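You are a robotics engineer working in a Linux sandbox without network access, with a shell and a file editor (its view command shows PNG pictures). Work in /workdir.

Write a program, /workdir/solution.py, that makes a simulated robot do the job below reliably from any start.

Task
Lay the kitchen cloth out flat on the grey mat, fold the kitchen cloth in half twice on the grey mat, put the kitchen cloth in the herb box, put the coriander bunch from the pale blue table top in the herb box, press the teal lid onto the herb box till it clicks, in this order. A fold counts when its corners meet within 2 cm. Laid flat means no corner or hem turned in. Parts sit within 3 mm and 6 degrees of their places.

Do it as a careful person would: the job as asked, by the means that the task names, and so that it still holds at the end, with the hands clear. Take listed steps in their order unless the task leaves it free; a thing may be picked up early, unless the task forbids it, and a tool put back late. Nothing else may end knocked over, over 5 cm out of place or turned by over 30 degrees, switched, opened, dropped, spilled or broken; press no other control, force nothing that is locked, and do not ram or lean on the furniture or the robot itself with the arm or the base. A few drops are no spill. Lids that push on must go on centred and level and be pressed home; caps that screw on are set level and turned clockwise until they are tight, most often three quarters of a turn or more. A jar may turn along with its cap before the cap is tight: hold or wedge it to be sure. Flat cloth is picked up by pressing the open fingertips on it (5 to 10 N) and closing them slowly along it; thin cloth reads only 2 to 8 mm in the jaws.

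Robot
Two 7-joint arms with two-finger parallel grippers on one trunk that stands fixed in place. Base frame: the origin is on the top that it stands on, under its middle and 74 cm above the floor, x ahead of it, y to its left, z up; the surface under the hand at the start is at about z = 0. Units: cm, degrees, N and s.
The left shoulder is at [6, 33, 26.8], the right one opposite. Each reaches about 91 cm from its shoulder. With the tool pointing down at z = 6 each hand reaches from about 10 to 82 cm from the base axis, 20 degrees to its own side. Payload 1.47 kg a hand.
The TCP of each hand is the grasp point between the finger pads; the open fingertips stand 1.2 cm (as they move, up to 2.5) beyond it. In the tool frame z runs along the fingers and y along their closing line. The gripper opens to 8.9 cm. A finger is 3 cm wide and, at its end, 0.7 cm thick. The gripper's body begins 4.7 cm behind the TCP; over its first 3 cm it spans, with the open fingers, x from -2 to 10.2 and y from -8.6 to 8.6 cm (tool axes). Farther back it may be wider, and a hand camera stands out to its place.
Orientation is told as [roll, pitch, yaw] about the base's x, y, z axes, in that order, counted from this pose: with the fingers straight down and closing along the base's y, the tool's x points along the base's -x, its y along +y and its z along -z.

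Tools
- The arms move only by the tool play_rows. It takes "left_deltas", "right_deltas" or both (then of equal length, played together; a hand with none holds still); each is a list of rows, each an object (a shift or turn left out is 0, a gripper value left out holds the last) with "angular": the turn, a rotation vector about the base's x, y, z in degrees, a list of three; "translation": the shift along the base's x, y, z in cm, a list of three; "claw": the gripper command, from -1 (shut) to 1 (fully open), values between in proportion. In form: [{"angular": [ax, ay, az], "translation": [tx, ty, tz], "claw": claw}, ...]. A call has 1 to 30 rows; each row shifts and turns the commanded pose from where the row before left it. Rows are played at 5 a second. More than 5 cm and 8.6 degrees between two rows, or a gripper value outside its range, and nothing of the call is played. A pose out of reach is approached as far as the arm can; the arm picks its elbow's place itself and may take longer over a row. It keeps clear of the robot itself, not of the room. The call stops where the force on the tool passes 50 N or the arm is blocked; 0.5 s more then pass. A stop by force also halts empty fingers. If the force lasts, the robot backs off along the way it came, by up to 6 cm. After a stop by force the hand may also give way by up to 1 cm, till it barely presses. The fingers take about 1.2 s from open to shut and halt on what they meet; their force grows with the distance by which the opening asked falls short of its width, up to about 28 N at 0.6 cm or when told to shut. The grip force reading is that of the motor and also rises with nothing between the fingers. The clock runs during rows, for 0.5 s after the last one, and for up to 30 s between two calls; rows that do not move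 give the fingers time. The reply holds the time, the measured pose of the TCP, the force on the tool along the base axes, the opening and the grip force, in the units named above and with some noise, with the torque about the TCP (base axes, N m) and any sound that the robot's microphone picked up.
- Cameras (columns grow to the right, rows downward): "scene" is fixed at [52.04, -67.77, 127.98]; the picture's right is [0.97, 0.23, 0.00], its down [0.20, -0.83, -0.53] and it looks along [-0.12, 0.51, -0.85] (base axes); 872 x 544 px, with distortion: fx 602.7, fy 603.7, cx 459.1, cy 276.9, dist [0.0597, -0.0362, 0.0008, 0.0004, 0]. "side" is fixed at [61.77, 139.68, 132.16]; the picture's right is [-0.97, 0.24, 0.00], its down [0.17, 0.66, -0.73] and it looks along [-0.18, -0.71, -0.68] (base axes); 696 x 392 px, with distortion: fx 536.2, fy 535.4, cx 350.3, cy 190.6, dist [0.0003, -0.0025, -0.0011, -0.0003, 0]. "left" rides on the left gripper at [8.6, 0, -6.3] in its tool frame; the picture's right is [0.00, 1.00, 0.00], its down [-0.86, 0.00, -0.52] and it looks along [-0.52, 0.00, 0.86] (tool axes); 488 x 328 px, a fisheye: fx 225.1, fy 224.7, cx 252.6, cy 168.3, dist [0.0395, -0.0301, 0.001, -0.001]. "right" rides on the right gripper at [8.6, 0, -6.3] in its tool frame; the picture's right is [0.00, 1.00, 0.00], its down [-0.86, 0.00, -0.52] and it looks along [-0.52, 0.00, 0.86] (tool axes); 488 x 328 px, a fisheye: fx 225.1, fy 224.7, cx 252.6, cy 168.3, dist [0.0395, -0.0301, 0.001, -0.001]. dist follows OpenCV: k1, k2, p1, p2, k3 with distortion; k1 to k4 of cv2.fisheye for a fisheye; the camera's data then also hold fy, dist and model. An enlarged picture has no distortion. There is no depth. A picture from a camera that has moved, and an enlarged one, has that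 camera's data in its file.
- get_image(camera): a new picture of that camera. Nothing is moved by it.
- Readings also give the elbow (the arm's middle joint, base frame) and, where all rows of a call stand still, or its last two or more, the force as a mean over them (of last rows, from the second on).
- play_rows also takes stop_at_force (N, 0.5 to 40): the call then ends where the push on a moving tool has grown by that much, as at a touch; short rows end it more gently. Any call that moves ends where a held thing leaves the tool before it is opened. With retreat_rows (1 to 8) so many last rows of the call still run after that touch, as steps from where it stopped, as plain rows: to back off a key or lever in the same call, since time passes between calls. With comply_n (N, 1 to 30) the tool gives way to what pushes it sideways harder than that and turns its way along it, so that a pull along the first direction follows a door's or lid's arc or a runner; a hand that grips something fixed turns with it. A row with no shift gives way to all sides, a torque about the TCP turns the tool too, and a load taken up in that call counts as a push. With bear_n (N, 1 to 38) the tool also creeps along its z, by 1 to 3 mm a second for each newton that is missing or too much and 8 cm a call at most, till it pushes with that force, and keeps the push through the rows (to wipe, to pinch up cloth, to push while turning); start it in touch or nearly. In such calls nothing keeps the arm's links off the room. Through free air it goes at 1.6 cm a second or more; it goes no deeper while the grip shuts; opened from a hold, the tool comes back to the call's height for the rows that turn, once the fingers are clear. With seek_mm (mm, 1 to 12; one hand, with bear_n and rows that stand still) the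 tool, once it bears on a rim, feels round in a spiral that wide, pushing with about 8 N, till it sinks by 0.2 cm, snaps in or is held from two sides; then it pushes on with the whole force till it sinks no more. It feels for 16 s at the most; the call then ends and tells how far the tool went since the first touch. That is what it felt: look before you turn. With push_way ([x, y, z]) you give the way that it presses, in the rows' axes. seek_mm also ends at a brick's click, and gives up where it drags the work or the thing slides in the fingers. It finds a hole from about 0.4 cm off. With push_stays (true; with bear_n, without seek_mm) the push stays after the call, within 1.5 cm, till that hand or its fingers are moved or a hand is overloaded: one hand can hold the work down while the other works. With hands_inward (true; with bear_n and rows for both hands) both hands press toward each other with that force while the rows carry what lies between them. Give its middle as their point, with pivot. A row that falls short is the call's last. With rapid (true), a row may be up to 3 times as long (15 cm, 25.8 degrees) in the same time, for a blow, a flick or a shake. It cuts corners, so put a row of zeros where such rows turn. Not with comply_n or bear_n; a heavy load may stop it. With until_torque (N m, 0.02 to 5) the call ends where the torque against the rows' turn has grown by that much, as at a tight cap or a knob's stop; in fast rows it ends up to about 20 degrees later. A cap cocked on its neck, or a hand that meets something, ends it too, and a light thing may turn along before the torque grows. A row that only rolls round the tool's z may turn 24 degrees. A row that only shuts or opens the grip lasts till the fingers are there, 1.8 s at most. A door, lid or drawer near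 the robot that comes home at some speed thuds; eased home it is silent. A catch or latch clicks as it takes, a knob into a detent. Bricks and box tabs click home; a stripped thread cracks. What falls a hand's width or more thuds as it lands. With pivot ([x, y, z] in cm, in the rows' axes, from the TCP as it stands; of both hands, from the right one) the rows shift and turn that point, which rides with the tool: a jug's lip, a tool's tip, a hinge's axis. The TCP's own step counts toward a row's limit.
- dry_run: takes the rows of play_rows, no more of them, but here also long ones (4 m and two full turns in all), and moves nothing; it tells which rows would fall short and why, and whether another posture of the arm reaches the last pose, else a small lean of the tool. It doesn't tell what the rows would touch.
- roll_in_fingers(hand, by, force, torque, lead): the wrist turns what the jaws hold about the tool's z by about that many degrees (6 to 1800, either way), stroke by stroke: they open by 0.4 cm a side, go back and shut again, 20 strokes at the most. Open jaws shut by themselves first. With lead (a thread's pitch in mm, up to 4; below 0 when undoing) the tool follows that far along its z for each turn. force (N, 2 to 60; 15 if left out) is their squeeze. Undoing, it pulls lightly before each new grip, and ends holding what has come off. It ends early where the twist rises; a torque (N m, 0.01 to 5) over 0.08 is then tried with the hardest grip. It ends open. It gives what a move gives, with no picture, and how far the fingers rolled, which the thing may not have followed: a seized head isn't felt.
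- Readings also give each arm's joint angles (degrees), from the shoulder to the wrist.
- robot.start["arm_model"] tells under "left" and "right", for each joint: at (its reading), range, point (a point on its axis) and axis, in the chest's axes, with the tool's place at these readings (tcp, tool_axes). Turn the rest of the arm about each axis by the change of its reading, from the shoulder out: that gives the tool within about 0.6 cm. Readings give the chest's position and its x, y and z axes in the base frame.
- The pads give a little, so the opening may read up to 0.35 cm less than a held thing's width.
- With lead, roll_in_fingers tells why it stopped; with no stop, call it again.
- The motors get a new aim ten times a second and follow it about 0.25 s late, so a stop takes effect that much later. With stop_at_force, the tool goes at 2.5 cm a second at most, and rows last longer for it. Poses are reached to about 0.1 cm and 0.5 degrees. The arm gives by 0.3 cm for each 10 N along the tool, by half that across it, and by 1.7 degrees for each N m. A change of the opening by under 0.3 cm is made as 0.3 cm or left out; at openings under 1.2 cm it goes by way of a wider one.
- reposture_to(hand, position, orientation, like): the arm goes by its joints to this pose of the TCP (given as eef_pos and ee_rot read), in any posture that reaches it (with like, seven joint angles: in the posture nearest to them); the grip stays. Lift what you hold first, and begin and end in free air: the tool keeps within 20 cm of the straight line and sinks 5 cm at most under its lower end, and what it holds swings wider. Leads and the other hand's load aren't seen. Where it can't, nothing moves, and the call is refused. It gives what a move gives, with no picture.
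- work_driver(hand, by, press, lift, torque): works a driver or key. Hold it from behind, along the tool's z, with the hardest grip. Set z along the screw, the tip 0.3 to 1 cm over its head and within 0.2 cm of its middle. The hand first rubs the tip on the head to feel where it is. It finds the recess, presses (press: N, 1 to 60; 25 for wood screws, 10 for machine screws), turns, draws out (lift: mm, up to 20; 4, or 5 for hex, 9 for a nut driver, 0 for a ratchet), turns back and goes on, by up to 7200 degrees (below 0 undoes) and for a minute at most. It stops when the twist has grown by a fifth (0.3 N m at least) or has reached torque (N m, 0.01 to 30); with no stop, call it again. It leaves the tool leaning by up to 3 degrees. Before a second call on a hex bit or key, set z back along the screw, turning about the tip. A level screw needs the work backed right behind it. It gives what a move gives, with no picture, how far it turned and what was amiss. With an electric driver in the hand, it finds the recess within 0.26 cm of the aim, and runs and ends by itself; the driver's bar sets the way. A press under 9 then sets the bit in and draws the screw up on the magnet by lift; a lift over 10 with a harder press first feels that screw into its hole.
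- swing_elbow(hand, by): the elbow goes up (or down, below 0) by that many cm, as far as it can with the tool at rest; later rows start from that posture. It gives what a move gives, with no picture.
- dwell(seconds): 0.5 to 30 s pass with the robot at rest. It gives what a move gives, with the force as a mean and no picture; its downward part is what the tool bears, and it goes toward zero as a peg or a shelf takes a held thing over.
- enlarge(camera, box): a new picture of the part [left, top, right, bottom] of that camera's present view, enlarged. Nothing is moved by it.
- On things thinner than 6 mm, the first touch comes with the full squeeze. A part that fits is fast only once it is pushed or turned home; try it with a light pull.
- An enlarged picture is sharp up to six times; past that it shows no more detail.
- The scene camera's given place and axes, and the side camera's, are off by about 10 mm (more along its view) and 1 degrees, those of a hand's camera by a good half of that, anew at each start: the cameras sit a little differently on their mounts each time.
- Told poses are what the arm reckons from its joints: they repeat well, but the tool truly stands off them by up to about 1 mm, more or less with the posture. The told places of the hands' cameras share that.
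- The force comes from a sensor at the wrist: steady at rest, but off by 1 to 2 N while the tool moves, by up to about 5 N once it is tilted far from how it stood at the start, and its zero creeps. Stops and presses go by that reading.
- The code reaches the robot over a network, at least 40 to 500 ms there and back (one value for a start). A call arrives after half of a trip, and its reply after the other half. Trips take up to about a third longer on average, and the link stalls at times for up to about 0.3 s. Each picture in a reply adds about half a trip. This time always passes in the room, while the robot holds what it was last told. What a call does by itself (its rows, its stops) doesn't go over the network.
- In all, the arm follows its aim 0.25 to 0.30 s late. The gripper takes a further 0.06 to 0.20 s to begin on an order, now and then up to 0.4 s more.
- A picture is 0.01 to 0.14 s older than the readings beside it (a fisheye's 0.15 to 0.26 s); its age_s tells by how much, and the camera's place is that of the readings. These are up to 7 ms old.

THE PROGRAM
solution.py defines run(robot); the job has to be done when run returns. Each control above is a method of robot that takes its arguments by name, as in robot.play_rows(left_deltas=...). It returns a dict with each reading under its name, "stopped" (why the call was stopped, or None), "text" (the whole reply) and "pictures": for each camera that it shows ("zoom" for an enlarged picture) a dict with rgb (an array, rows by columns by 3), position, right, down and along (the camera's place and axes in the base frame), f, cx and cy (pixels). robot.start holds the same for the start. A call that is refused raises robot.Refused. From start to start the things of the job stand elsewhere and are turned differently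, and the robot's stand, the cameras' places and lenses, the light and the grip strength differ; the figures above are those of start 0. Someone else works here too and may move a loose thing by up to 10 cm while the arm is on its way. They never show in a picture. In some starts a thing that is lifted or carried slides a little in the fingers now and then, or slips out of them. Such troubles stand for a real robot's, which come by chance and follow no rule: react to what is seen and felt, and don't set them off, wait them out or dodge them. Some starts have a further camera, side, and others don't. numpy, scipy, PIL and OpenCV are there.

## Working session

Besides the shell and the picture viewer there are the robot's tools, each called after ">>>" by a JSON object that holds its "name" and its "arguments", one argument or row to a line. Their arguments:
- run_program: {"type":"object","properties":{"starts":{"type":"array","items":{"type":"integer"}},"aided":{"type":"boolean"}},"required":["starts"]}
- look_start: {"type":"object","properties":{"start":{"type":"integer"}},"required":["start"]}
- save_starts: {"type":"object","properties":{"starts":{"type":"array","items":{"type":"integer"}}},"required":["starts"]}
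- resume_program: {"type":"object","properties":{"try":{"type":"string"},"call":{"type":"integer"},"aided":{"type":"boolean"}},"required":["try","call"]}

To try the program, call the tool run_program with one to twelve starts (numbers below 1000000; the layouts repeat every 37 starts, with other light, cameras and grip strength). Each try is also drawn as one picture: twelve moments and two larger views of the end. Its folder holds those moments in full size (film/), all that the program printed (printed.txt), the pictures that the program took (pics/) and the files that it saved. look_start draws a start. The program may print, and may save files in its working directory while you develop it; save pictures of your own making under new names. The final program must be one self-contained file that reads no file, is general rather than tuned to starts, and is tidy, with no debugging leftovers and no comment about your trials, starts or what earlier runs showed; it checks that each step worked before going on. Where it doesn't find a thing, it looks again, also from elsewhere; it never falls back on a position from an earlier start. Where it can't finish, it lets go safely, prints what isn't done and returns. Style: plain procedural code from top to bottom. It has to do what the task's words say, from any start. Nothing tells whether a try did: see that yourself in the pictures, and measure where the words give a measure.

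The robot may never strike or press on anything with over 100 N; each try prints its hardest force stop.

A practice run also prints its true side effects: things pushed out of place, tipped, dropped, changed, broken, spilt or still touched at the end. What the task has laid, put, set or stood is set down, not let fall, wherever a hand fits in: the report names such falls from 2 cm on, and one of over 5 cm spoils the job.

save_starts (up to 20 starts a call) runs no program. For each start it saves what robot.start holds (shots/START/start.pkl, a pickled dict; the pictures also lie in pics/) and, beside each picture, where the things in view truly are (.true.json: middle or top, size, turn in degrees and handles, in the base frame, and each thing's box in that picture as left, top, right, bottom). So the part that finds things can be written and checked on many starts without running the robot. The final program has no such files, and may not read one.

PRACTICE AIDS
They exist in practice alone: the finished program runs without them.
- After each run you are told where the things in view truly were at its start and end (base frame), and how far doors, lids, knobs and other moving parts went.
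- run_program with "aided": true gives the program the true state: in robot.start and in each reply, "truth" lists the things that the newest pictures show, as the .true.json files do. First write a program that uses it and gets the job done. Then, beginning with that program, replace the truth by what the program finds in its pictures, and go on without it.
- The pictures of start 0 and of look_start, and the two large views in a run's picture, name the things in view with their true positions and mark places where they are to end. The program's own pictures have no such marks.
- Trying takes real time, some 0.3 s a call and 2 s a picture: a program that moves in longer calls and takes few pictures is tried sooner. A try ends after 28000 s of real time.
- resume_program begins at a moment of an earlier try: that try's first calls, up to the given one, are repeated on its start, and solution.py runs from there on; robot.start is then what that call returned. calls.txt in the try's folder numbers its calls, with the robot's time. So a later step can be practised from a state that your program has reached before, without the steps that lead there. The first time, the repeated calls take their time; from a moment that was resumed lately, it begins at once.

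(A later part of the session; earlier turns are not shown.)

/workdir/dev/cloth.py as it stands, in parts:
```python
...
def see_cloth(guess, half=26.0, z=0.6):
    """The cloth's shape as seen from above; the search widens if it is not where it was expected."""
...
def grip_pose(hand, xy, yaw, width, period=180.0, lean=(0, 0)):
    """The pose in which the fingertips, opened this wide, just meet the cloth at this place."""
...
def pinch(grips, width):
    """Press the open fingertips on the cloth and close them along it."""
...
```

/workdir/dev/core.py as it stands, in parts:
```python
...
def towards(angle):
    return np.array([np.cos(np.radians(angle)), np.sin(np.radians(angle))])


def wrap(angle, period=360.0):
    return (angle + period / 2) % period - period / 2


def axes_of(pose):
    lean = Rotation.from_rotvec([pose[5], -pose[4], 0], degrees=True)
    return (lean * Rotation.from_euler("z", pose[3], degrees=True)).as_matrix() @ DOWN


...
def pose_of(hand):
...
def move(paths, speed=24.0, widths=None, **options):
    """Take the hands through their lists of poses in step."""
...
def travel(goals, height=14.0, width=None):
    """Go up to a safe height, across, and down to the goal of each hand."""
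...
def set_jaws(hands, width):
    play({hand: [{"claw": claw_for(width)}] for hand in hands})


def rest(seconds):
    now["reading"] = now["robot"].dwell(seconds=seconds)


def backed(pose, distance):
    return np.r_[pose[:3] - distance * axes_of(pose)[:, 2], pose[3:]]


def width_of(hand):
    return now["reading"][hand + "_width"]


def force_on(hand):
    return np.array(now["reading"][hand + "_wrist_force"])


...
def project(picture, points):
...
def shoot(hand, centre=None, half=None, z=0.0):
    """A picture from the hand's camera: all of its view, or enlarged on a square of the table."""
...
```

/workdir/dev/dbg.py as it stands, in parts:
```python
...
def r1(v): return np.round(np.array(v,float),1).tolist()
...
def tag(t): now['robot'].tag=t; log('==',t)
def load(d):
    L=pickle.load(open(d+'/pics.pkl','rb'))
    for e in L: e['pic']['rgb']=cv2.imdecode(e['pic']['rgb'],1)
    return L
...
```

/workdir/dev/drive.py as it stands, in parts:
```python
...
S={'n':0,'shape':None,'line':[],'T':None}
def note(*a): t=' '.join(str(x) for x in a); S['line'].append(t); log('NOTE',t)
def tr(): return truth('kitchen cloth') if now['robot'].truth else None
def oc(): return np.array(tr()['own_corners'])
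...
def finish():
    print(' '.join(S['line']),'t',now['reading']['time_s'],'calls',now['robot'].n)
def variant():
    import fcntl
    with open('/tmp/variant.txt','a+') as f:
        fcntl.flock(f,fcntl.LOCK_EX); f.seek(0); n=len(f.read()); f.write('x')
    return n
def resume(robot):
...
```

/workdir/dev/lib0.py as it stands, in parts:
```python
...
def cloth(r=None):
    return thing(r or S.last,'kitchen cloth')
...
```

```bash
cd /workdir; cat dev/cloth.py
```

```text
import itertools
from core import *

CLOTH_SIZE = (32.2, 25.0)
PINCH = 6.5
INWARD = {"left": -1.0, "right": 1.0}
FACING = {"left": -270.0, "right": -90.0}


def tidied(mask, radius):
    disc = cv2.getStructuringElement(cv2.MORPH_ELLIPSE, (2 * int(radius) + 1,) * 2)
    return cv2.morphologyEx(cv2.morphologyEx(mask.astype(np.uint8), cv2.MORPH_CLOSE, disc), cv2.MORPH_OPEN, disc) > 0


def cloth_mask(view):
    rgb = cv2.GaussianBlur(view["rgb"], (0, 0), 0.08 / view["step"] + 0.3)
    light, warm, red = tones(rgb)
    plain = view["seen"] & (warm < 0.35) & (light > 4)
    warm, red = warm - np.percentile(warm[plain], 75), red - np.percentile(red[plain], 75)
    checks = (red > 0.62) & view["seen"] & (light > 3.4)
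    near = ndimage.distance_transform_edt(~checks) * view["step"] < 3.6
    mask = (warm > 0.33) & (red > 0.08) & near & view["seen"]
    labels, count = ndimage.label(tidied(mask, 0.3 / view["step"]))
    if not count:
        return None
    index = np.arange(1, count + 1)
    mix = np.minimum(ndimage.sum(checks, labels, index), ndimage.sum(red < 0.5, labels, index))
    if mix.max() * view["step"] ** 2 < 8:
        return None
    return ndimage.binary_fill_holes(labels == index[mix.argmax()])


def outline_of(view, mask):
    """The mask's outline as world points 0.1 cm apart, counter-clockwise."""
    contours, _ = cv2.findContours(mask.astype(np.uint8), cv2.RETR_EXTERNAL, cv2.CHAIN_APPROX_NONE)
    pixels = max(contours, key=len)[:, 0]
    points = ndimage.gaussian_filter1d(view["xy"][pixels[:, 1], pixels[:, 0]], 1.5, axis=0, mode="wrap")
    if cv2.contourArea(points.astype(np.float32), oriented=True) < 0:
        points = points[::-1]
    run = np.r_[0, np.cumsum(np.linalg.norm(np.diff(points, axis=0), axis=1))]
    return np.stack([np.interp(np.arange(0, run[-1], 0.1), run, column) for column in points.T], axis=1)


def cross(a, b):
    return a[..., 0] * b[..., 1] - a[..., 1] * b[..., 0]


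def find_tips(view, mask, outline):
    """The outline's convex tips; 'clean' tells how much each looks like one bare corner of the cloth."""
    ahead, behind = np.roll(outline, -25, axis=0) - outline, np.roll(outline, 25, axis=0) - outline
    opening = np.degrees(np.arctan2(cross(ahead, behind), np.sum(ahead * behind, axis=1))) % 360
    peaks = np.flatnonzero((opening < 145) & (opening == ndimage.minimum_filter1d(opening, 35, mode="wrap")))
    red = ndimage.gaussian_filter(tones(view["rgb"])[2], 0.2 / view["step"])
    slope = np.gradient(red, axis=0) + 1j * np.gradient(red, axis=1)
    inside = ndimage.distance_transform_edt(mask) * view["step"] > 0.55
    tips = []
    for peak in peaks:
        sides, rough = [], 0.0
        for way in (1, -1):
            points = outline[(peak + way * np.arange(6, 42)) % len(outline)]
            _, spread, axes = np.linalg.svd(points - points.mean(axis=0), full_matrices=False)
            sides.append(axes[0] * np.sign(axes[0] @ (points[-1] - points[0])))
            rough = max(rough, spread[1] / 6)
        angle = (heading(sides[1]) - heading(sides[0])) % 360
        inward = towards(heading(sides[0]) + angle / 2)
        patch = slope[inside & (np.linalg.norm(view["xy"] - outline[peak], axis=-1) < 6)]
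        grain = np.sum(patch ** 4 / (np.abs(patch) ** 2 + 1e-12)) / (np.sum(np.abs(patch) ** 2) + 1e-9)
        aligned = -np.real(grain * np.exp(-4j * np.radians(heading(inward))))
        clean = np.clip(aligned / 0.6, 0, 1) * np.exp(-((angle - 87) / 28) ** 2 - (rough / 0.25) ** 2)
        tips.append({"at": outline[peak], "inward": inward, "sides": sides, "angle": angle, "clean": clean,
                     "aligned": aligned, "rough": rough})
    return tips


def read_cloth(view):
    mask = cloth_mask(view)
    if mask is None:
        return None
    outline = outline_of(view, mask)
    centre, size, angle = cv2.minAreaRect(outline.astype(np.float32))
    if size[0] < size[1]:
        size, angle = size[::-1], angle + 90
    whole = not np.any(ndimage.binary_dilation(mask, iterations=3) & ~ndimage.binary_erosion(view["seen"]))
    return {"view": view, "mask": mask, "outline": outline, "tips": find_tips(view, mask, outline), "whole": whole,
            "area": mask.sum() * view["step"] ** 2, "centre": np.array(centre), "size": np.array(size), "angle": angle}


def fit_sides(outline, centre, angle, size):
    """The parallelogram that follows most of an outline, and how far the outline stays from each of its corners."""
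    def axes_for(values):
        return np.array([towards(values[2]), towards(values[2] + 90 - values[5])])

    def misfit(values):
        local = (outline[::4] - values[:2]) @ np.linalg.inv(axes_for(values))
        return np.r_[np.max(np.abs(local) - values[3:5] / 2, axis=1), values[5] / 40]

    values = optimize.least_squares(misfit, np.r_[centre, angle, size, 0], loss="cauchy", f_scale=0.25).x
    corners = values[:2] + (np.array([[1, 1], [-1, 1], [-1, -1], [1, -1]]) * values[3:5] / 2) @ axes_for(values)
    gaps = np.linalg.norm(outline[None] - corners[:, None], axis=2).min(axis=1)
    return {"centre": values[:2], "angle": values[2], "size": values[3:5], "shear": values[5], "corners": corners,
            "gaps": gaps, "bulge": np.max(np.abs(misfit(values)))}


def cloth_places(pictures):
    """Where wide pictures show the cloth."""
    shapes = [read_cloth(top_view(corrected(picture), picture["position"], 55, 1.0, 0.25)) for picture in pictures]
    return [shape["centre"] for shape in shapes if shape]


def see_cloth(guess, half=26.0, z=0.6):
    """The cloth's shape as seen from above; the search widens if it is not where it was expected."""
    middle = now["mat"]["centre"]
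    elsewhere = [middle, middle + [-8, 32], middle + [-8, -20]]
    for _ in range(7):
        picture = corrected(look("left", guess, half, z))
        shape = read_cloth(top_view(picture, guess, half, z, 0.12))
        if shape and shape["whole"]:
            return dict(shape, box=fit_sides(shape["outline"], shape["centre"], shape["angle"], shape["size"]))
        places = cloth_places([shoot("left")]) or [elsewhere[0]]
        guess, half, elsewhere = places[0], 27.0, elsewhere[1:] + elsewhere[:1]
    raise Trouble("the cloth is not to be seen")


def ground_at(xy):
    mat = now["mat"]
    return MAT_Z * np.all(np.abs((xy - mat["centre"]) @ frame_of(mat["angle"]).T) < mat["size"] / 2)


def finger_reach(width):
    """How far the fingertips stand beyond the grasp point."""
    return 2.5 - 1.3 * (width / FULL_WIDTH) ** 1.5


def grip_pose(hand, xy, yaw, width, period=180.0, lean=(0, 0)):
    """The pose in which the fingertips, opened this wide, just meet the cloth at this place."""
    pose = aim(hand, xy, 3.0, yaw, lean, period)
    axes = axes_of(pose)
    height = ground_at(xy) + 0.2 + np.abs(axes[2, :2]) @ [1.5, width / 2 + 0.7]
    pose[:3] = np.r_[xy, height] - finger_reach(width) * axes[:, 2]
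    return pose


def come_down(poses, width):
    travel({hand: raised(pose, pose[2] + 3.5) for hand, pose in poses.items()}, height=10, width=width)
    move({hand: [pose] for hand, pose in poses.items()}, speed=8)


def pinch(grips, width):
    """Press the open fingertips on the cloth and close them along it."""
    come_down(grips, width)
    play({hand: [STILL] * 2 for hand in grips}, bear_n=10)
    closing = [{"claw": claw_for(step), "translation": [0, 0, 0.001]} for step in np.linspace(width, 0, 6)[1:]]
    play({hand: closing + [STILL] for hand in grips}, bear_n=10)
    need_hold(grips)


def spread(ways, width, pull=0.0):
    """With the shut fingertips pressed on the cloth, draw one the given way; the other follows by the pull only."""
    steps = np.linspace(0, width, 10)
    play({hand: [STILL] * 2 for hand in ways}, bear_n=8)
    play({hand: [{"claw": claw_for(after), "translation": [*(((after - before) / 2 + pull / 9) * way),
                                                            finger_reach(after) - finger_reach(before)]}
                 for before, after in zip(steps, steps[1:])] + [STILL] for hand, way in ways.items()}, bear_n=10)


def holds(hand):
    return 0.015 < width_of(hand) < 3.5


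def need_hold(hands):
    if not all(holds(hand) for hand in hands):
        raise Trouble("the cloth is not in the fingers")


def let_go(hands, width=4.4):
    set_jaws(hands, width)
    move({hand: [backed(pose_of(hand), 8)] for hand in hands})


def put_cloth_down():
    """Bring whatever the hands still hold of the cloth down on to the mat, and let go of it."""
    holders = [hand for hand in HANDS if holds(hand)]
    for hand in HANDS:
        if hand not in holders:
            let_go([hand], FULL_WIDTH)
            travel({hand: park_pose(hand)})
    middle = now["mat"]["centre"]
    if any(pose_of(hand)[2] > 6 for hand in holders):
        gap = np.linalg.norm(pose_of("left")[:3] - pose_of("right")[:3]) if len(holders) == 2 else 0
        steps = [pair_poses(middle + [shift, 0], gap, 0, z, FACING) for shift, z in ((-6, 22), (6, 5))]
        move({hand: [step[hand] for step in steps] for hand in holders}, speed=15)
    if holders:
        let_go(holders)


def pair_poses(middle, gap, turn, z, yaws, lean=(0, 0)):
    """Poses of both hands, a gap apart on a line turned so far from the y axis."""
    half = gap / 2 * towards(90 + turn)
    return {"left": aim("left", middle + half, z, yaws["left"] + turn, lean),
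            "right": aim("right", middle - half, z, yaws["right"] + turn, lean)}


def through(steps):
    return {hand: [step[hand] for step in steps] for hand in HANDS}


def pick_up(shape):
    """Pinch the cloth near a tip of its outline with the left hand, and lift it."""
    def grip_at(tip):
        return grip_pose("left", tip["at"] + 3 * tip["inward"], heading(tip["inward"]), 5.0)

    def cost(tip):
        return strain("left", grip_at(tip)) - tip["clean"] - np.linalg.norm(tip["at"] - shape["centre"]) / 12

    grip = grip_at(min(shape["tips"], key=cost))
    pinch({"left": grip}, 5.0)
    top = hang_pose("left")
    move({"left": [aim("left", grip, 18, grip[3]), aim("left", (2 * grip[:2] + top[:2]) / 3, 42, grip[3])]})


def hang_place():
    return np.array([35.0, np.clip(now["mat"]["centre"][1], 6, 30)])


def hang_pose(hand, shift=0.0):
    pose = aim(hand, hang_place() + [7, 0], 57, FACING[hand], (0, 40 * INWARD[hand]))
    return pose + [shift - 7, 0, 0, 0, 0, 0]


def side_pose(hand, point, back):
    """The hand held level with its camera on top, pointing at a point from this far back."""
    way = 105 * INWARD[hand]
    return backed(np.r_[point, way - 180, 88 * towards(way)], back)


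def hanging_tips(views, index):
    """The downward tips of the hanging cloth in one view; the other views show what lies behind it."""
    logs = [np.log(cv2.GaussianBlur(view["rgb"], (0, 0), 1.0) + 8) for view in views]
    warm = [log[..., 0] - log[..., 2] for log in logs]
    change = np.min([np.abs(logs[index] - log).max(axis=-1) for log in logs if log is not logs[index]], axis=0)
    view = views[index]
    plain = np.median(np.min(warm, axis=0)[view["seen"]])
    mask = (warm[index] - np.min(warm, axis=0) > 0.22) | (change > 0.15) & (warm[index] > plain + 0.6)
    labels, count = ndimage.label(tidied(mask & view["seen"], 0.15 / view["step"]))
    if not count:
        return []
    mask = ndimage.binary_fill_holes(labels == 1 + np.bincount(labels.ravel())[1:].argmax())
    if mask.sum() * view["step"] ** 2 < 10:
        return []
    tips = [tip for tip in find_tips(view, mask, outline_of(view, mask)) if tip["inward"][1] > 0.2]
    return sorted(tips, key=lambda tip: tip["at"][1])[:4]


def meeting_point(starts, ends):
    """The point nearest to several rays, and its greatest distance from them."""
    across = np.array([np.eye(3) - np.outer(unit(end - start), unit(end - start)) for start, end in zip(starts, ends)])
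    point = np.linalg.solve(across.sum(axis=0), np.einsum("nij,nj->i", across, starts))
    return point, np.linalg.norm(np.einsum("nij,nj->ni", across, point - starts), axis=1).max()


def lowest_tip(pictures, shifts, origin, axes):
    """The lowest tip of the cloth, from pictures with the cloth shifted along x, and the way from it into the cloth."""
    views = [plane_view(picture, [0, 30], 26, 0.12, origin, axes) for picture in pictures]
    offsets = np.outer(shifts, [1.0, 0, 0])
    found = []
    for tips in itertools.product(*(hanging_tips(views, index) for index in range(len(views)))):
        point, miss = meeting_point(pictures[0]["position"] - offsets,
                                    origin + np.array([tip["at"] for tip in tips]) @ axes - offsets)
        if miss < 1.0 and np.linalg.norm((point - origin)[:2]) < 15 and point[2] > 12:
            found.append((point[2] + 6 * miss, point, unit(sum(tip["inward"] for tip in tips)) @ axes))
    if not found:
        raise Trouble("no tip of the hanging cloth is to be seen")
    return min(found, key=lambda entry: entry[0])[1:]


def take_lowest(taker, depth):
    """Let the cloth hang from the other hand and take its lowest tip this deep; tells how long it hung."""
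    holder, origin = other(taker), np.r_[hang_place(), 0]
    watch = side_pose(taker, origin + [0, 0, 29], 20)
    move({taker: [watch], holder: [hang_pose(holder, -7)]}, speed=20, widths={taker: FULL_WIDTH})
    if now["reading"][taker + "_elbow"][2] < 48:
        now["reading"] = now["robot"].swing_elbow(hand=taker, by=30)
    pictures, shifts = [], (-7, 0, 7)
    for shift in shifts:
        if pictures:
            move({holder: [hang_pose(holder, shift)]}, speed=7)
        rest(2.0 if pictures else 4.5)
        pictures.append(corrected(shoot(taker)))
    tip, inward = lowest_tip(pictures, shifts, origin, np.array([axes_of(watch)[:, 1], [0, 0, 1]]))
    length = np.linalg.norm(tip - hang_pose(holder)[:3])
    shift = np.clip(origin[0] + 2 - tip[0], -7, 7)
    point = tip + [shift, 0, 0] + depth * inward
    move({holder: [hang_pose(holder, shift)], taker: [side_pose(taker, point, 14)]}, speed=7)
    rest(1.5)
    move({taker: [side_pose(taker, point, 1)]}, speed=10)
    set_jaws([taker], 0)
    return length


def hold_level(middle, z, lean):
    """Swing the hands round from one above the other to side by side, with the cloth slack between them."""
    starts = {hand: pose_of(hand) for hand in HANDS}
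    line = starts["left"][:3] - starts["right"][:3]
    gap = max(np.linalg.norm(line) - 3, 17)
    ends = {hand: aim(hand, middle - [0, INWARD[hand] * gap / 2], z, FACING[hand], (0, lean * INWARD[hand]))
            for hand in HANDS}
    steps = []
    for share in np.linspace(0, 1, 7)[1:]:
        step = {hand: starts[hand] + share * (ends[hand] - starts[hand]) for hand in HANDS}
        line = step["left"][:3] - step["right"][:3]
        for hand in HANDS:
            step[hand][:3] -= INWARD[hand] * (gap * unit(line) - line) / 2
        steps.append(step)
    move(through(steps), speed=15)
    return gap


def stretch(middle, gap, z, yaws):
    """Draw the hands apart in small steps until the cloth between them is taut; gives the gap that just spans it."""
    def pull():
        return (force_on("right")[1] - force_on("left")[1]) / 2

    slack = pull()
    for _ in range(10):
        gap += 0.9
        move(through([pair_poses(middle, gap, 0, z, yaws)]), speed=4)
        need_hold(HANDS)
        if pull() - slack > 0.7:
            return gap - 0.2 - (pull() - slack) / 3
    return gap


def hold_diagonal():
    """Pass the cloth from hand to hand by its lowest tip until the hands hold opposite corners; gives their gap."""
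    holder, passes, depth = "left", 0, 1.8
    for _ in range(8):
        taker = other(holder)
        length = take_lowest(taker, depth)
        need_hold([holder])
        if not holds(taker) or passes and width_of(taker) > 0.6 and depth == 1.8:
            depth = 0.9 if holds(taker) else 2.3
            let_go([taker], FULL_WIDTH)
            continue
        if passes and length > 32.5:
            middle = now["mat"]["centre"] + [-8, 3]
            return stretch(middle, hold_level(middle, 29, 0), 29, FACING)
        hold_level(hang_place(), 36, 40)
        set_jaws([holder], FULL_WIDTH)
        move({holder: [pose_of(holder) + [4, -6 * INWARD[holder], 4, 0, 0, 0]], taker: [raised(pose_of(taker), 44)]})
        holder, passes, depth = taker, passes + 1, 1.8
    raise Trouble("the cloth does not come to hang from one corner")


def lay_triangle(gap):
    """Trail the cloth, held by its diagonal, on to the mat; the right hand lets go and finds the tip of the upper half."""
    middle = now["mat"]["centre"]
    slope = ((-15, 27), (-9, 22), (2, 10), (8, 5.5), (13, 5))
    move(through([pair_poses(middle + [x, 3], gap, 0, z, FACING) for x, z in slope]), speed=15)
    let_go(["right"])
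    travel({"right": view_pose("right", middle + [0, -7], 36, -120)})
    shape = read_cloth(top_view(corrected(shoot("right", middle + [2, 2], 17)), middle + [2, 2], 17, 0.9, 0.12))
    tips = [tip for tip in shape["tips"] if tip["inward"][0] > 0.5 and abs(tip["at"][1] - middle[1] - 3) < 12
            and 50 < tip["angle"] < 125] if shape else []
    if not tips:
        raise Trouble("no corner of the cloth lies bare")
    return min(tips, key=lambda tip: tip["at"][0])


def corner_grip(hand, tip, flip=0, lean=0, period=180.0):
    yaw = heading(tip["inward"]) - 90 + flip
    return grip_pose(hand, tip["at"] + 4.6 * tip["inward"], yaw, PINCH, period, lean * towards(yaw))


def plan_lay(grips, pinching):
    """How to hang the cloth from the edge between two grips and trail it over the mat; some of them are yet to be made."""
    middle, line = now["mat"]["centre"], grips["left"][:2] - grips["right"][:2]
    centre, gap, turn = grips["right"][:2] + line / 2, np.linalg.norm(line) - 1.5, wrap(heading(line) - 90)
    hanging = CLOTH_SIZE[1] if gap > 25.5 - 2.5 * len(pinching) else CLOTH_SIZE[0]
    start, end = middle + [22, 0], middle + [4.5 - hanging / 2, 0]
    yaws = {hand: grips[hand][3] - turn * (hand in pinching) for hand in HANDS}
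    lift = [{hand: aim(hand, centre + share * (start - centre) - INWARD[hand] * gap / 2 * towards(90 + turn * (1 - share)),
                       z, yaws[hand] + (1 - share) * (grips[hand][3] - yaws[hand]), (1 - share) * grips[hand][4:])
             for hand in HANDS}
            for share, z in ((0.05, 10), (0.3, 18), (0.5, hanging - 2), (0.75, hanging + 1), (1, hanging + 2))]
    paths = through([grips, *lift, pair_poses(end, gap, 0, 3, yaws)])
    cost = abs(turn) / 150 + sum(strain(hand, path[0]) + 0.5 * strain(hand, path[-1]) for hand, path in paths.items())
    jump = max(np.abs(np.diff(path, axis=0)[:, 3]).max() for path in paths.values())
    if jump > 120 or clearance(*paths.values()) < 1:
        cost = np.inf
    return {"grips": {hand: grips[hand] for hand in pinching}, "lift": lift, "yaws": yaws, "start": start, "end": end,
            "gap": gap, "hanging": hanging, "cost": cost}


def lay_cloth(plan):
    """Pinch up, hang and trail the cloth; the fingers open along the pinched corners, which smooths them out again."""
    start, end, yaws, hanging = plan["start"], plan["end"], plan["yaws"], plan["hanging"]
    pinch(plan["grips"], PINCH)
    move(through(plan["lift"]), speed=15)
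    gap = stretch(start, plan["gap"], hanging + 2, yaws)
    slope = ((start - [5, 0], hanging - 3), (end + [7, 0], 7), (end + [3, 0], 4.6), (end, 4))
    steps = [pair_poses(place, gap, 0, z, yaws) for place, z in slope]
    landings = {hand: grip_pose(hand, end - [0, INWARD[hand] * gap / 2], yaws[hand], 0, 360) for hand in plan["grips"]}
    move(through(steps + [{**steps[-1], **landings}]), speed=15)
    closing = {hand: unit(axes_of(pose)[:2, 1]) for hand, pose in landings.items()}
    spread({hand: way * np.sign(way @ [-1, -INWARD[hand]]) for hand, way in closing.items()}, PINCH + 1)
    let_go(HANDS, PINCH + 1)


def best_edge(shape):
    """The best plan to lay the cloth anew, with the same face up, from two neighbouring bare corners; None if there is none."""
    best, most = None, 0.0
    for tips in itertools.permutations(shape["tips"], 2):
        line = tips[0]["at"] - tips[1]["at"]
        length = min(CLOTH_SIZE, key=lambda side: abs(side - 1 - np.linalg.norm(line)))
        slant = max(abs(wrap(heading(tip["inward"]) - heading(line) + angle)) for tip, angle in zip(tips, (135, 45)))
        clean = min(0.3, *(tip["clean"] for tip in tips))
        if abs(np.linalg.norm(line) - length + 1) > 2.5 or slant > 25 or clean < 0.08:
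            continue
        for flips in itertools.product((0, 180), repeat=2):
            for leans in ((0, 0), (13, 0), (-13, 0), (0, 13), (0, -13)):
                plan = plan_lay({hand: corner_grip(hand, *grip, 360) for hand, *grip in zip(HANDS, tips, flips, leans)}, HANDS)
                merit = clean * (1 + 2 * (length == CLOTH_SIZE[0])) / (1 + plan["cost"] / 2)
                if plan["cost"] < 5 and merit > most:
                    best, most = plan, merit
    return best


def lies_open(shape):
    """Whether the cloth lies spread out on the mat, with its long side along y."""
    box, mat = shape["box"], now["mat"]
    inside = np.abs((box["corners"] - mat["centre"]) @ frame_of(mat["angle"]).T) < mat["size"] / 2 + 0.3
    return (np.all(np.abs(box["size"] - CLOTH_SIZE) < 1.1) and shape["area"] > 0.93 * np.prod(CLOTH_SIZE)
            and inside.all() and abs(wrap(box["angle"] - 90, 180)) < 15)


def pull_corners(box, first, pull):
    """Smooth two opposite corners outward, and lengthen the diagonal between them by the pull."""
    corners = dict(zip(HANDS, sorted(box["corners"][first::2], key=lambda corner: -corner[1])))
    frame = frame_of(box["angle"])
    ways = {hand: unit(np.sign((corner - box["centre"]) @ frame.T) @ frame) for hand, corner in corners.items()}
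    come_down({hand: grip_pose(hand, corners[hand] - 6 * way, heading(way) - 90, 0) for hand, way in ways.items()}, 0)
    spread(ways, 6.0, pull / 2)
    let_go(HANDS, 6.0)


def flatten(guess):
    """Work the cloth out until it lies flat on the mat; gives its shape."""
    lays = presses = 0
    for _ in range(14):
        shape = see_cloth(guess)
        guess, gap = now["mat"]["centre"], shape["box"]["gaps"].max()
        if lies_open(shape) and gap < (1.6 if presses >= 2 else 1.2):
            return shape
        try:
            if lies_open(shape) and gap < 3 and presses < 3:
                presses += 1
                press_out(shape)
                continue
            plan = best_edge(shape) if lays < 4 else None
            lays, presses = lays + 1 if plan else 0, 0
            if not plan:
                pick_up(shape)
                tip = lay_triangle(hold_diagonal())
                plan = plan_lay({"left": pose_of("left"), "right": corner_grip("right", tip)}, ["right"])
            lay_cloth(plan)
        except Trouble:
            put_cloth_down()
    raise Trouble("the cloth does not come to lie flat")
```

```bash
cd /workdir; cat solution.py; cat dev/drive.py; cat dev/dbg.py
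```

```text
import sys; sys.path.insert(0,'/workdir/dev')
from drive import *
def spr():
    c=oc(); return 'spread %.1f %.1f'%(max(np.linalg.norm(a-b) for a in c for b in c),max(np.linalg.norm((a-b)[:2]) for a in c for b in c)),r1(c-c.mean(0))
def run(robot):
    m=resume(robot); v=variant(); width,inn,tilt,top=4.4,2.2,0,21; note(width,inn,tilt,top)
    b=cloth.see_cloth(m)['box']; c0=oc(); turn=wrap(b['angle']-90,180); h='left'
    at=b['centre']+(b['size'][1]/2-inn)*towards(turn)
    g=grip_pose(h,at,-180+turn,width,360); cloth.pinch({h:g},width); log(oc().tolist())
    y0=np.array([m[0]+5,m[1]-17])
    move({h:[aim(h,at*.7+y0*.3,14,-180+turn*.7,(-tilt/2,0)),aim(h,y0,top,-180,(-tilt,0))]},speed=14); rest(2); a=oc(); log('hang',r1(a-pose_of(h)[:3]))
    P=[((3,18.3,0),(11,17.5,0),(17,14,.2),(27,7,.5),(32,3.3,1)),((4,17,0),(14,16,0),(28,7,.45),(33,3.3,1)),((8,15.5,0),(12,18,0),(18,14,.2),(28,7,.5),(33,3.3,1)),((3,18.3,1),(11,17,1),(17,14,1),(27,7,1),(32,3.3,1))][v%4]
    for d,z,k in P:
        move({h:[aim(h,y0+[0,d],z,-180,(0,-35*k))]},speed=14); log('P',d,z,r1(oc()-[*pose_of(h)[:2],0]))
    set_jaws([h],2); move({h:[backed(pose_of(h),8)]})
    cloth.see_cloth(m); note(*spr(),tr()['top_z'],r1(S['shape']['box']['size']),r1(S['shape']['box']['centre']-m)); finish()
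from dbg import *
import cloth,traceback,sys
from cloth import *
S={'n':0,'shape':None,'line':[],'T':None}
def note(*a): t=' '.join(str(x) for x in a); S['line'].append(t); log('NOTE',t)
def tr(): return truth('kitchen cloth') if now['robot'].truth else None
def oc(): return np.array(tr()['own_corners'])
def save(extra=()):
    sh=S['shape']; T=S['T']
    im=draw(sh,extra,'%d.%d %s'%(start_no(),S['n'],T['lies_open'] if T else ''),T['own_corners'] if T else None)
    cv2.imwrite('shape%02d.png'%S['n'],cv2.resize(im,(520,520)))
def seen(r,*a,**k):
    S['n']+=1; S['shape']=r; S['T']=T=tr(); save(); b=r['box']
    log('SEEN',S['n'],'area %.0f'%r['area'],r1(b['size']),'gaps',r1(b['gaps']),'bulge %.1f'%b['bulge'],r1(b['centre']),'%.1f sh%.1f'%(b['angle'],b['shear']),T and (T['lies_open'],T['top_z'],T['own_corners']))
    note('[%s]'%(T['lies_open'] if T else '%.0f'%(r['area']/8.05)))
def tipped(r,pictures,shifts,origin,axes):
    if tr():
        c=oc()-[shifts[-1],0,0]; d=np.linalg.norm(c-r[0],axis=1); i=d.argmin()
        note('tip%d e%.1f dz%.1f'%(i,d[i],c[i,2]-c[:,2].min())); log(r1(r[0]),r1(r[1]),c.tolist())
def taken(r,taker,d): note('%s L%.0f w%.2f'%(taker[0],r,width_of(taker)))
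def install():
    hook(cloth,'put_cloth_down',None,lambda:note('TROUBLE(%s)'%str(sys.exc_info()[1])[:60])); hook(cloth,'pull_corners',None,lambda b,f,p:note('pull%d %.1f sh%.1f g%.1f'%(f,p,b['shear'],b['gaps'].max())))
    hook(cloth,'lay_cloth',None,lambda p:note('lay%d c%.1f'%(p['hanging'],p['cost'])))
    hook(core,'survey',lambda r:pickle.dump({'err':now['camera_error'],'mat':now['mat']},open('/workdir/dev/cal/%d.pkl'%start_no(),'wb')))
    hook(cloth,'see_cloth',seen); hook(cloth,'lowest_tip',tipped); hook(cloth,'take_lowest',taken,lambda t,d:tag('hang'+t[0]))
    hook(cloth,'stretch',lambda r,*a:note('gap%.1f'%r)); hook(cloth,'pinch',lambda r,g,*a:note('p',*[width_of(h) for h in g]))
    hook(cloth,'lay_triangle',lambda r,g:note('apex',*(['e%.1f'%np.linalg.norm(oc()[:,:2]-r['at'],axis=1).min()] if tr() else [])),lambda g:tag('tri'))
def finish():
    print(' '.join(S['line']),'t',now['reading']['time_s'],'calls',now['robot'].n)
def variant():
    import fcntl
    with open('/tmp/variant.txt','a+') as f:
        fcntl.flock(f,fcntl.LOCK_EX); f.seek(0); n=len(f.read()); f.write('x')
    return n
def resume(robot):
    robot=begin(robot); install(); rest(.5)
    import json
    t=pickle.load(open('/workdir/dev/mats.pkl','rb'))[start_no()%37]
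    now['mat']={'centre':np.array(t),'angle':90,'size':np.array([39,35.])}
    f='/workdir/dev/cal/%d.pkl'%start_no()
    if os.path.exists(f): c=pickle.load(open(f,'rb')); now['mat']=c['mat']; now['camera_error']=c['err']
    return now['mat']['centre']

def diag(): c=oc()[:,:2]; return r1([np.linalg.norm(c[0]-c[2]),np.linalg.norm(c[1]-c[3])])
import time,pickle,os,numpy as np,cv2,core
from core import *
LOG={}
def log(*a):
    with open('log.txt','a') as f: print(*a,file=f)
def r1(v): return np.round(np.array(v,float),1).tolist()
class Proxy:
    def __init__(s,robot):
        s.r=robot; s.start=robot.start; s.Refused=robot.Refused; s.n=0; s.last=robot.start; s.truth=robot.start.get('truth'); s.pics=[]; s.tag=''; s.t0=time.time()
    def __getattr__(s,name):
        def f(**k):
            t=time.time(); r=getattr(s.r,name)(**k); s.n+=1
            if r.get('truth'): s.truth=r['truth']
            msg=f'{s.n} {name} w{time.time()-s.t0:.0f}'
            if 'time_s' in r:
                s.last=r; msg+=f" t{r['time_s']} "+' '.join(f'{a}={b}' for a,b in k.items() if not a.endswith('deltas') and a not in('position','orientation','like'))
                for h in HANDS:
                    if h+'_deltas' in k or k.get('hand')==h:
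                        msg+=f"\n     {h[0]} n{len(k.get(h+'_deltas',[]))} {r1(r[h+'_eef_pos'])} {np.round(r[h+'_ee_rot']).astype(int).tolist()} F{r1(r[h+'_wrist_force'])} w{r[h+'_width']} q{np.round(r[h+'_joint angles']).astype(int).tolist()} e{r[h+'_elbow'][2]}"
                extra=[l for l in r['text'].split('\n') if not l.startswith(('time_s','left_','right_','chest','left joints','right joints'))]
                if r['stopped']: msg+='\n     STOP '+r['stopped'][:150]
                if extra: msg+='\n     '+' | '.join(extra)[:300]
                c=truth('kitchen cloth',r.get('truth') or [])
                if c: msg+=f"\n     cloth {c['own_corners']} {c['lies_open']} top{c['top_z']}"
            for cam,p in r.get('pictures',{}).items():
                q=dict(p); q['rgb']=cv2.imencode('.png',p['rgb'])[1]
                s.pics.append(dict(n=s.n,tag=s.tag,camera=k.get('camera'),pic=q,truth=r.get('truth'),err=dict(now['camera_error']),reading={a:b for a,b in s.last.items() if a not in('pictures','text','truth')}))
                pickle.dump(s.pics,open('pics.pkl','wb')); msg+=' '+k.get('camera','')+' '+s.tag
            log(msg); return r
        return f
def truth(name,lst=None,key='centre'):
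    for t in (now['robot'].truth if lst is None else lst):
        if t['name']==name and key in t: return t
def begin(robot):
    now["lenses"]={h:(robot.start.get("pictures",{}).get(h) or robot.get_image(camera=h)["pictures"][h]) for h in HANDS}; now["camera_error"]={h:np.zeros(6) for h in HANDS}
    p=Proxy(robot); now.update(robot=p,reading=robot.start,model=robot.start.get('arm_model') or pickle.load(open('/workdir/shots/0/start.pkl','rb'))['arm_model']); return p
def start_no(): return int(os.getcwd().split('start')[-1].split('_')[0])
def tag(t): now['robot'].tag=t; log('==',t)
def load(d):
    L=pickle.load(open(d+'/pics.pkl','rb'))
    for e in L: e['pic']['rgb']=cv2.imdecode(e['pic']['rgb'],1)
    return L
def draw(shape,extra=(),name=None,corners=None,scale=1.0):
    v=shape['view']; im=np.ascontiguousarray(np.clip(v['rgb'],0,255).astype(np.uint8)[:,:,::-1]); im[~v['seen']]//=2
    k=scale*0.1/v['step']*0+scale*v['step']/0.1; im=cv2.resize(im,None,fx=k,fy=k); o=v['xy'][0,0]
    def px(p): q=((np.array(p[:2])-o)/v['step']+.5)*k; return int(q[1]),int(q[0])
    cv2.polylines(im,[np.array([px(p) for p in shape['outline'][::3]])],True,(0,255,0),1)
    for t in shape['tips']:
        cv2.line(im,px(t['at']),px(t['at']+1.5*t['inward']),(0,0,0),2)
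        cv2.putText(im,'%d/%d'%(t['clean']*100,t['angle']),px(t["at"]-2*t["inward"]-[-.5,3]),0,.62,(255,255,255),2,cv2.LINE_AA)
    for p in extra: cv2.drawMarker(im,px(p),(255,0,255),cv2.MARKER_CROSS,24,3)
    for p in corners if corners is not None else []: cv2.circle(im,px(p),7,(255,0,0),3)
    cv2.putText(im,'%s A%d %.1fx%.1f'%(name,shape['area'],*shape['size']),(3,24),0,0.8,(0,255,255),2,cv2.LINE_AA)
    return im
def sheet(ims,cols,out='/tmp/m.png',H=None):
    if H: ims=[cv2.resize(im,(int(im.shape[1]*H/im.shape[0]),H),interpolation=cv2.INTER_AREA) for im in ims]
    rows=[np.hstack(ims[i:i+cols]) for i in range(0,len(ims),cols)]
    W=max(r.shape[1] for r in rows)
    cv2.imwrite(out,np.vstack([np.pad(r,((0,0),(0,W-r.shape[1]),(0,0))) for r in rows]))

def hook(mod,name,after=None,before=None):
    f=getattr(mod,name)
    def g(*a,**k):
        if before: before(*a,**k)
        r=f(*a,**k)
        if after: after(r,*a,**k)
        return r
    import sys
    for m in list(sys.modules.values()):
        if getattr(m,'__file__',None) and '/workdir/' in m.__file__ and getattr(m,name,None) is f: setattr(m,name,g)
```

```bash
cd /workdir; grep -h "^hang" runs/08[6-9]_*/log.txt runs/09*/log.txt | head; python3 -c "
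import pickle;print(pickle.load(open('dev/mats.pkl','rb')))"; cat dev/ls.py dev/show.py dev/last.py; ls runs/091_start2 runs/091_start2/film; cat shots/0/pics/*scene.true.json | head -c 3000
```

```text
hang [[-6.2, -0.5, -19.2], [-5.9, -0.2, -19.5], [-6.9, 1.0, -19.8], [-7.0, 2.1, -18.2]]
hang [[-6.4, -0.3, -19.3], [-5.9, -0.2, -19.6], [-5.8, 1.1, -20.1], [-5.5, 2.2, -18.6]]
hang [[-5.3, 0.4, -19.9], [-4.5, 0.6, -20.1], [-5.3, 2.0, -20.2], [-5.4, 3.3, -18.8]]
hang [[-6.4, -0.4, -19.0], [-6.1, -0.4, -19.4], [-6.0, 1.4, -19.8], [-5.6, 2.6, -18.3]]
{0: [36.4, 8.0], 1: [36.4, 8.0], 2: [36.4, 18.0], 3: [36.4, 8.0], 4: [36.4, 8.0], 5: [36.4, 8.0], 6: [36.4, 18.0], 7: [36.4, 18.0], 8: [36.4, 8.0], 9: [36.4, 18.0], 10: [36.4, 8.0], 11: [36.4, 18.0], 12: [36.4, 8.0], 13: [36.4, 18.0], 14: [36.4, 8.0], 15: [36.4, 38.0], 16: [31.4, 13.0], 17: [36.4, 8.0], 18: [36.4, 18.0], 19: [36.4, -2.0], 20: [36.4, 18.0], 21: [36.4, 18.0], 22: [36.4, 38.0], 23: [36.4, 18.0], 24: [36.4, 8.0], 25: [36.4, 18.0], 26: [36.4, 18.0], 27: [36.4, 18.0], 28: [36.4, 28.0], 29: [36.4, -2.0], 30: [36.4, 18.0], 31: [36.4, 8.0], 32: [36.4, 8.0], 33: [36.4, 8.0], 34: [36.4, 8.0], 35: [36.4, 18.0], 36: [36.4, 8.0]}
import sys,glob,os,cv2,numpy as np
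# ls.py N H cols [index]: last shape picture of the last N runs (in run order)
nums=sorted({os.path.basename(d)[:3] for d in glob.glob('/workdir/runs/*')})[-int(sys.argv[1]):]; H,cols=int(sys.argv[2]),int(sys.argv[3])
sl=eval('slice(%s)'%sys.argv[4]) if len(sys.argv)>4 else slice(-1,None)
ims=[cv2.resize(cv2.imread(f),(H,H),interpolation=cv2.INTER_AREA) for n in nums for d in sorted(glob.glob(f'/workdir/runs/{n}_*'),key=lambda d:int(d.split('start')[-1])) for f in sorted(glob.glob(d+'/shape*.png'))[sl]]
ims+=[ims[0]*0]*(-len(ims)%cols)
cv2.imwrite('/tmp/m.png',np.vstack([np.hstack(ims[i:i+cols]) for i in range(0,len(ims),cols)]))
import sys; sys.path.insert(0,'/workdir/dev')
from dbg import *
import glob
# show.py runprefix tags(comma) cols height
pre,tags,cols,H=sys.argv[1],sys.argv[2].split(','),int(sys.argv[3]),int(sys.argv[4])
starts=sys.argv[5].split(',') if len(sys.argv)>5 else None
ims=[]
for d in sorted(sum([glob.glob(f'/workdir/runs/{q}_start*') for q in pre.split('+')],[]),key=lambda d:(int(d.split('start')[-1].split('_')[0]),d)):
    if starts and d.split('start')[-1] not in starts: continue
    if not os.path.exists(d+'/pics.pkl'): continue
    for e in load(d):
        if 'all' in tags or e['tag'] in tags:
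            im=np.ascontiguousarray(e['pic']['rgb'][:,:,::-1]); s=H/im.shape[0]
            im=cv2.resize(im,None,fx=s,fy=s,interpolation=cv2.INTER_AREA if s<1 else cv2.INTER_CUBIC)[:H]
            c=truth('kitchen cloth',e['truth'] or [])
            if c:
                for k,p in enumerate(project(e['pic'],c['own_corners'])*s):
                    if np.abs(p).max()<5000: cv2.circle(im,(int(p[0]),int(p[1])),4,(255,0,0),1)
            cv2.putText(im,f"{d.split('start')[-1]} {e['tag']} {e['n']}",(3,14),0,0.45,(0,255,255),1,cv2.LINE_AA); ims.append(im)
rows=[np.hstack(ims[i:i+cols]) for i in range(0,len(ims),cols)]
W=max(r.shape[1] for r in rows)
cv2.imwrite('/tmp/m.png',np.vstack([np.pad(r,((0,0),(0,W-r.shape[1]),(0,0))) for r in rows]))
import sys,glob,os,subprocess
# last.py N tags cols H : show the last N run numbers
nums=sorted({os.path.basename(d)[:3] for d in glob.glob('/workdir/runs/*')})[-int(sys.argv[1]):]
os.execv(sys.executable,[sys.executable,'/workdir/dev/show.py','+'.join(nums)]+sys.argv[2:])
runs/091_start2:
calls.txt
film
film.png
log.txt
pics
pics.pkl
printed.txt
shape01.png
shape02.png
solution.py

runs/091_start2/film:
00_236s.png
01_236s.png
02_251s.png
03_251s.png
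04_251s.png
05_251s.png
06_265s.png
07_265s.png
08_265s.png
09_265s.png
10_268s.png
11_268s.png
{"time_s": 0.0, "things": [{"name": "kitchen cloth", "centre": [22.4, 43.4, 2.2], "corners": [[11.0, 45.9, 0.1], [18.7, 34.4, 0.1], [28.3, 35.7, 0.5], [26.7, 52.4, 1.1]], "top_z": 6.4, "own_corners": [[18.7, 34.4, 0.1], [26.0, 35.6, 0.1], [20.3, 49.4, 0.1], [11.0, 45.9, 0.1]], "lies_open": 0.24, "box": [409, 147, 472, 176]}, {"name": "grey mat", "top": [36.4, 8.0, 0.3], "size": [39.0, 35.0], "yaw": -90.0}, {"name": "herb box", "top": [46.2, -27.1, 0.4], "size": [22.0, 17.0], "yaw": -82.0}, {"name": "coriander bunch", "centre": [10.9, -16.0, 1.7], "size": [16.4, 4.7, 3.4], "yaw": -116.0, "tilt": 0, "foot_top_z": [0.0, 3.4], "box": [298, 321, 361, 386]}, {"name": "herb box", "centre": [46.2, -27.1, 3.5], "size": [22.6, 17.6, 7.0], "yaw": -82.0, "tilt": 0, "foot_top_z": [0.0, 7.0], "box": [425, 370, 518, 492]}, {"name": "herb box lid", "centre": [55.4, 43.7, 1.8], "size": [23.0, 18.0, 3.6], "yaw": 127.0, "tilt": 0, "foot_top_z": [0.0, 3.6], "box": [516, 155, 611, 233]}, {"name": "rack post", "centre": [40.4, -45.0, 10.1], "size": [1.5, 1.5, 19.0], "yaw": -90.0, "tilt": 0, "foot_top_z": [0.6, 19.6], "box": [417, 489, 428, 516]}, {"name": "rack post", "centre": [34.4, -45.0, 10.1], "size": [1.5, 1.5, 19.0], "yaw": -90.0, "tilt": 0, "foot_top_z": [0.6, 19.6], "box": [384, 481, 399, 509]}, {"name": "rack post", "centre": [28.4, -45.0, 10.1], "size": [1.5, 1.5, 19.0], "yaw": -90.0, "tilt": 0, "foot_top_z": [0.6, 19.6], "box": [351, 473, 370, 501]}]}
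```

```bash
cd /workdir; cat runs/080_start2/solution.py; grep -n "" runs/080_start2/calls.txt | tail -22 | cut -c1-150
```

```text
import sys; sys.path.insert(0,'/workdir/dev')
from drive import *
def run(robot):
    m=resume(robot); v=variant(); s,lean,width,push=[(1,35,4.4,0),(1,35,6.5,0),(1,0,6.5,5),(1,18,5.5,3)][v%4]; note(s,lean,width,push)
    b=cloth.see_cloth(m)['box']; c0=oc(); turn=wrap(b['angle']-90,180); gap=b['size'][0]-3.2
    g={h:grip_pose(h,b['centre']-INWARD[h]*gap/2*towards(90+turn),FACING[h]+turn,width,360) for h in HANDS}
    cloth.pinch(g,width); log(oc().tolist())
    x0=m+[-10*s,0]
    st=[pair_poses(b['centre']*.7+x0*.3,gap-.5,turn*.7,11,FACING),pair_poses(x0,gap-.5,0,17,FACING)]
    move(through(st),speed=14); rest(1); a=oc(); note('hang',r1(a[:,2]))
    st=[pair_poses(x0+[d*s,0],gap-.5,0,z,FACING,(-s*lean*k,0)) for d,z,k in ((6,13.5,0),(13,7,.45),(18,3.3-.3*lean/35,1))]
    move(through(st),speed=14); 
    set_jaws(HANDS,1.5 if not push else 2.5)
    if push: move({h:[pose_of(h)+[s*push,0,0,0,0,0]] for h in HANDS},speed=8)
    move({h:[backed(pose_of(h),8)] for h in HANDS})
    cloth.see_cloth(m); c=oc(); o=np.argsort(c0[:,0]*s); top,bot=o[:2],o[2:]
    note([r1(c[i]-c[min(bot,key=lambda j:abs(c[j,1]-c[i,1]))]) for i in top],tr()['top_z'],r1(S['shape']['box']['size']),r1(S['shape']['box']['centre']-m)); finish()
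106:106 196.5 s play_rows
107:107 199.7 s play_rows
108:108 200.5 s play_rows
109:109 201.5 s play_rows
110:110 206.7 s play_rows
111:111 206.8 s enlarge
112:112 207.1 s get_image
113:113 207.2 s get_image
114:114 208.4 s dwell
115:115 209.3 s play_rows
116:116 209.4 s enlarge
117:117 213.6 s play_rows
118:118 215.4 s play_rows
119:119 216.5 s play_rows
120:120 220.1 s play_rows
121:121 222.8 s play_rows
122:122 224.4 s dwell
123:123 227.8 s play_rows
124:124 229.1 s play_rows
125:125 230.9 s play_rows
126:126 235.9 s play_rows
127:127 236.1 s enlarge
```

```bash
cd /workdir; cat >> dev/drive.py <<'E'
def peek(t,centre=None,half=22,cam='scene',z=10):
    tag(t); R=now['robot']; c=now['mat']['centre'] if centre is None else centre
    if cam not in S: S[cam]=R.start.get('pictures',{}).get(cam) or R.r.get_image(camera=cam)['pictures'][cam]
    p=S[cam]; u=project(p,[c[0],c[1],z]); d=half*p['f']/np.linalg.norm(p['position']-np.r_[c[:2],z]); h,w=p['rgb'].shape[:2]
    R.enlarge(camera=cam,box=[int(max(u[0]-d,0)),int(max(u[1]-d,0)),int(min(u[0]+d,w)),int(min(u[1]+d,h))])
def spr():
    c=oc(); return 'spread %.1f %.1f'%(max(np.linalg.norm(a-b) for a in c for b in c),max(np.linalg.norm((a-b)[:2]) for a in c for b in c))
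E
cat > solution.py <<'E'
import sys; sys.path.insert(0,'/workdir/dev')
from drive import *
def run(robot):
    m=resume(robot); v=variant(); W=45
    b=cloth.see_cloth(m)['box']; turn=wrap(b['angle']-90,180); h='left'
    at=b['centre']+(b['size'][1]/2-2.2)*towards(turn)
    g=grip_pose(h,at,-180+turn,4.4,360); cloth.pinch({h:g},4.4)
    way,t=towards(W),towards(W+90)
    def hold(a,z,lean=0): return aim('left',m+a*t+4.2*way,z,W-180,-lean*t)
    def take(a,b,z,k): return aim('right',m+a*t+b*way,z,W-180+90*k,(88-50*k)*way)
    H=37; a0=-10
    move({h:[aim(h,at,14,-180+turn),aim(h,at*.5+.5*hold(a0,0)[:2],26,-160),hold(a0,H)]},speed=14)
    travel({'right':take(a0,-14,H-17,0)},width=8.9); rest(1.5)
    c=oc()-pose_of(h)[:3]; note('hang',r1(c[:,:2]@t),r1(c[:,:2]@way),r1(c[:,2]),'e',now['reading']['right_elbow'][2]); tag('w'); shoot('right')
    move({'right':[take(a0,-0.8,H-17,0)]},speed=10); set_jaws(['right'],0); note('w',width_of('right')); shoot('right')
    c=oc()-pose_of('right')[:3]; note('in',r1(c@axes_of(pose_of('right'))))
    L=15.2
    for s,zt,a,bb,k,ln in ((40,13,a0-3,-3,.5,0),(55,7,a0,-4,.9,10),(62,3.4,a0+3,-4.4,1,20),(88,3.4,a0+4,-4.4,1,35)):
        move({'right':[take(a,bb,zt,k)],'left':[hold(a+L*np.sin(np.radians(s)),zt+L*np.cos(np.radians(s)),ln)]},speed=10); note(r1(force_on('right')))
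        if s in(55,88): peek('w',half=20)
    set_jaws(HANDS,2); move({h:[backed(pose_of(h),8)] for h in HANDS})
    tag('w'); cloth.see_cloth(m); note(spr(),r1(oc()-oc().mean(0)),tr()['top_z'],r1(S['shape']['box']['size']),r1(S['shape']['box']['centre']-m)); finish()
E
rm -f /tmp/variant.txt
```

```text
(no output)
```

>>> {"name": "resume_program", "arguments": {
  "try": "080_start2",
  "call": 127,
  "aided": true
}}

```text
start 2: the program ran to its end; ended at 284 s after 27 calls; force stops 0; side effects: none; picture: runs/094_start2/film.png
truly, at the start (base frame, cm): kitchen cloth middle [22.8, 50.1, 2.0], its own corners [[19.9, 41.9, 0.1], [29.1, 44.3, 0.1], [22.7, 57.7, 2.6], [11.8, 46.4, 0.1]], 27% lying open; grey mat top [36.4, 18.0, 0.3], turned -90.0 degrees; herb box top [40.3, -17.1, 0.4], turned -103.0 degrees; coriander bunch middle [16.9, -13.6, 1.7], turned 44.0 degrees; herb box middle [40.3, -17.1, 3.5], turned -103.0 degrees; herb box lid middle [54.2, 47.3, 1.8], turned 146.0 degrees
truly, at the end (base frame, cm): kitchen cloth middle [35.6, 16.7, 0.7], its own corners [[38.5, 7.5, 1.4], [39.7, 7.9, 1.6], [38.5, 6.9, 0.7], [37.2, 7.2, 0.4]], 27% lying open; grey mat top [36.4, 18.0, 0.3], turned -90.0 degrees; herb box top [40.3, -17.1, 0.4], turned -103.0 degrees; coriander bunch middle [16.9, -13.6, 1.7], turned 44.0 degrees; herb box middle [40.3, -17.1, 3.5], turned -103.0 degrees; herb box lid middle [54.2, 47.3, 1.8], turned 146.0 degrees; rack post middle [34.4, -35.0, 10.1], turned -90.0 degrees; rack post middle [40.4, -35.0, 10.1], turned -90.0 degrees; rack post middle [28.4, -35.0, 10.1], turned -90.0 degrees; rack post middle [22.4, -35.0, 10.1], turned -90.0 degrees; post holder middle [31.4, -35.0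, 1.8], turned -90.0 degrees; yellow basket middle [33.4, -49.5, 3.1], turned 0.0 degrees
[0.51] p 0.83 hang [0.1, 0.6, 1.5, 2.8] [-5.4, -4.2, -5.7, -5.7] [-19.5, -20.0, -20.2, -18.6] e 43.1 w 0.4 in [[-3.1, 0.2, -0.5], [-3.7, 0.3, 1.0], [-3.8, -0.2, -0.2], [-2.6, -0.2, -0.7]] [1.3, -0.3, 1.0] [0.0, 3.4, 2.8] [0.0, 4.9, 5.0] [-0.3, 5.9, 2.8] [0.27] spread 2.9 2.6 [[0.0, 0.1, 0.4], [1.2, 0.5, 0.6], [0.0, -0.5, -0.3], [-1.3, -0.2, -0.6]] 1.7 [16.3, 12.9] [-0.8, -0.8] t 283.6 calls 24
```

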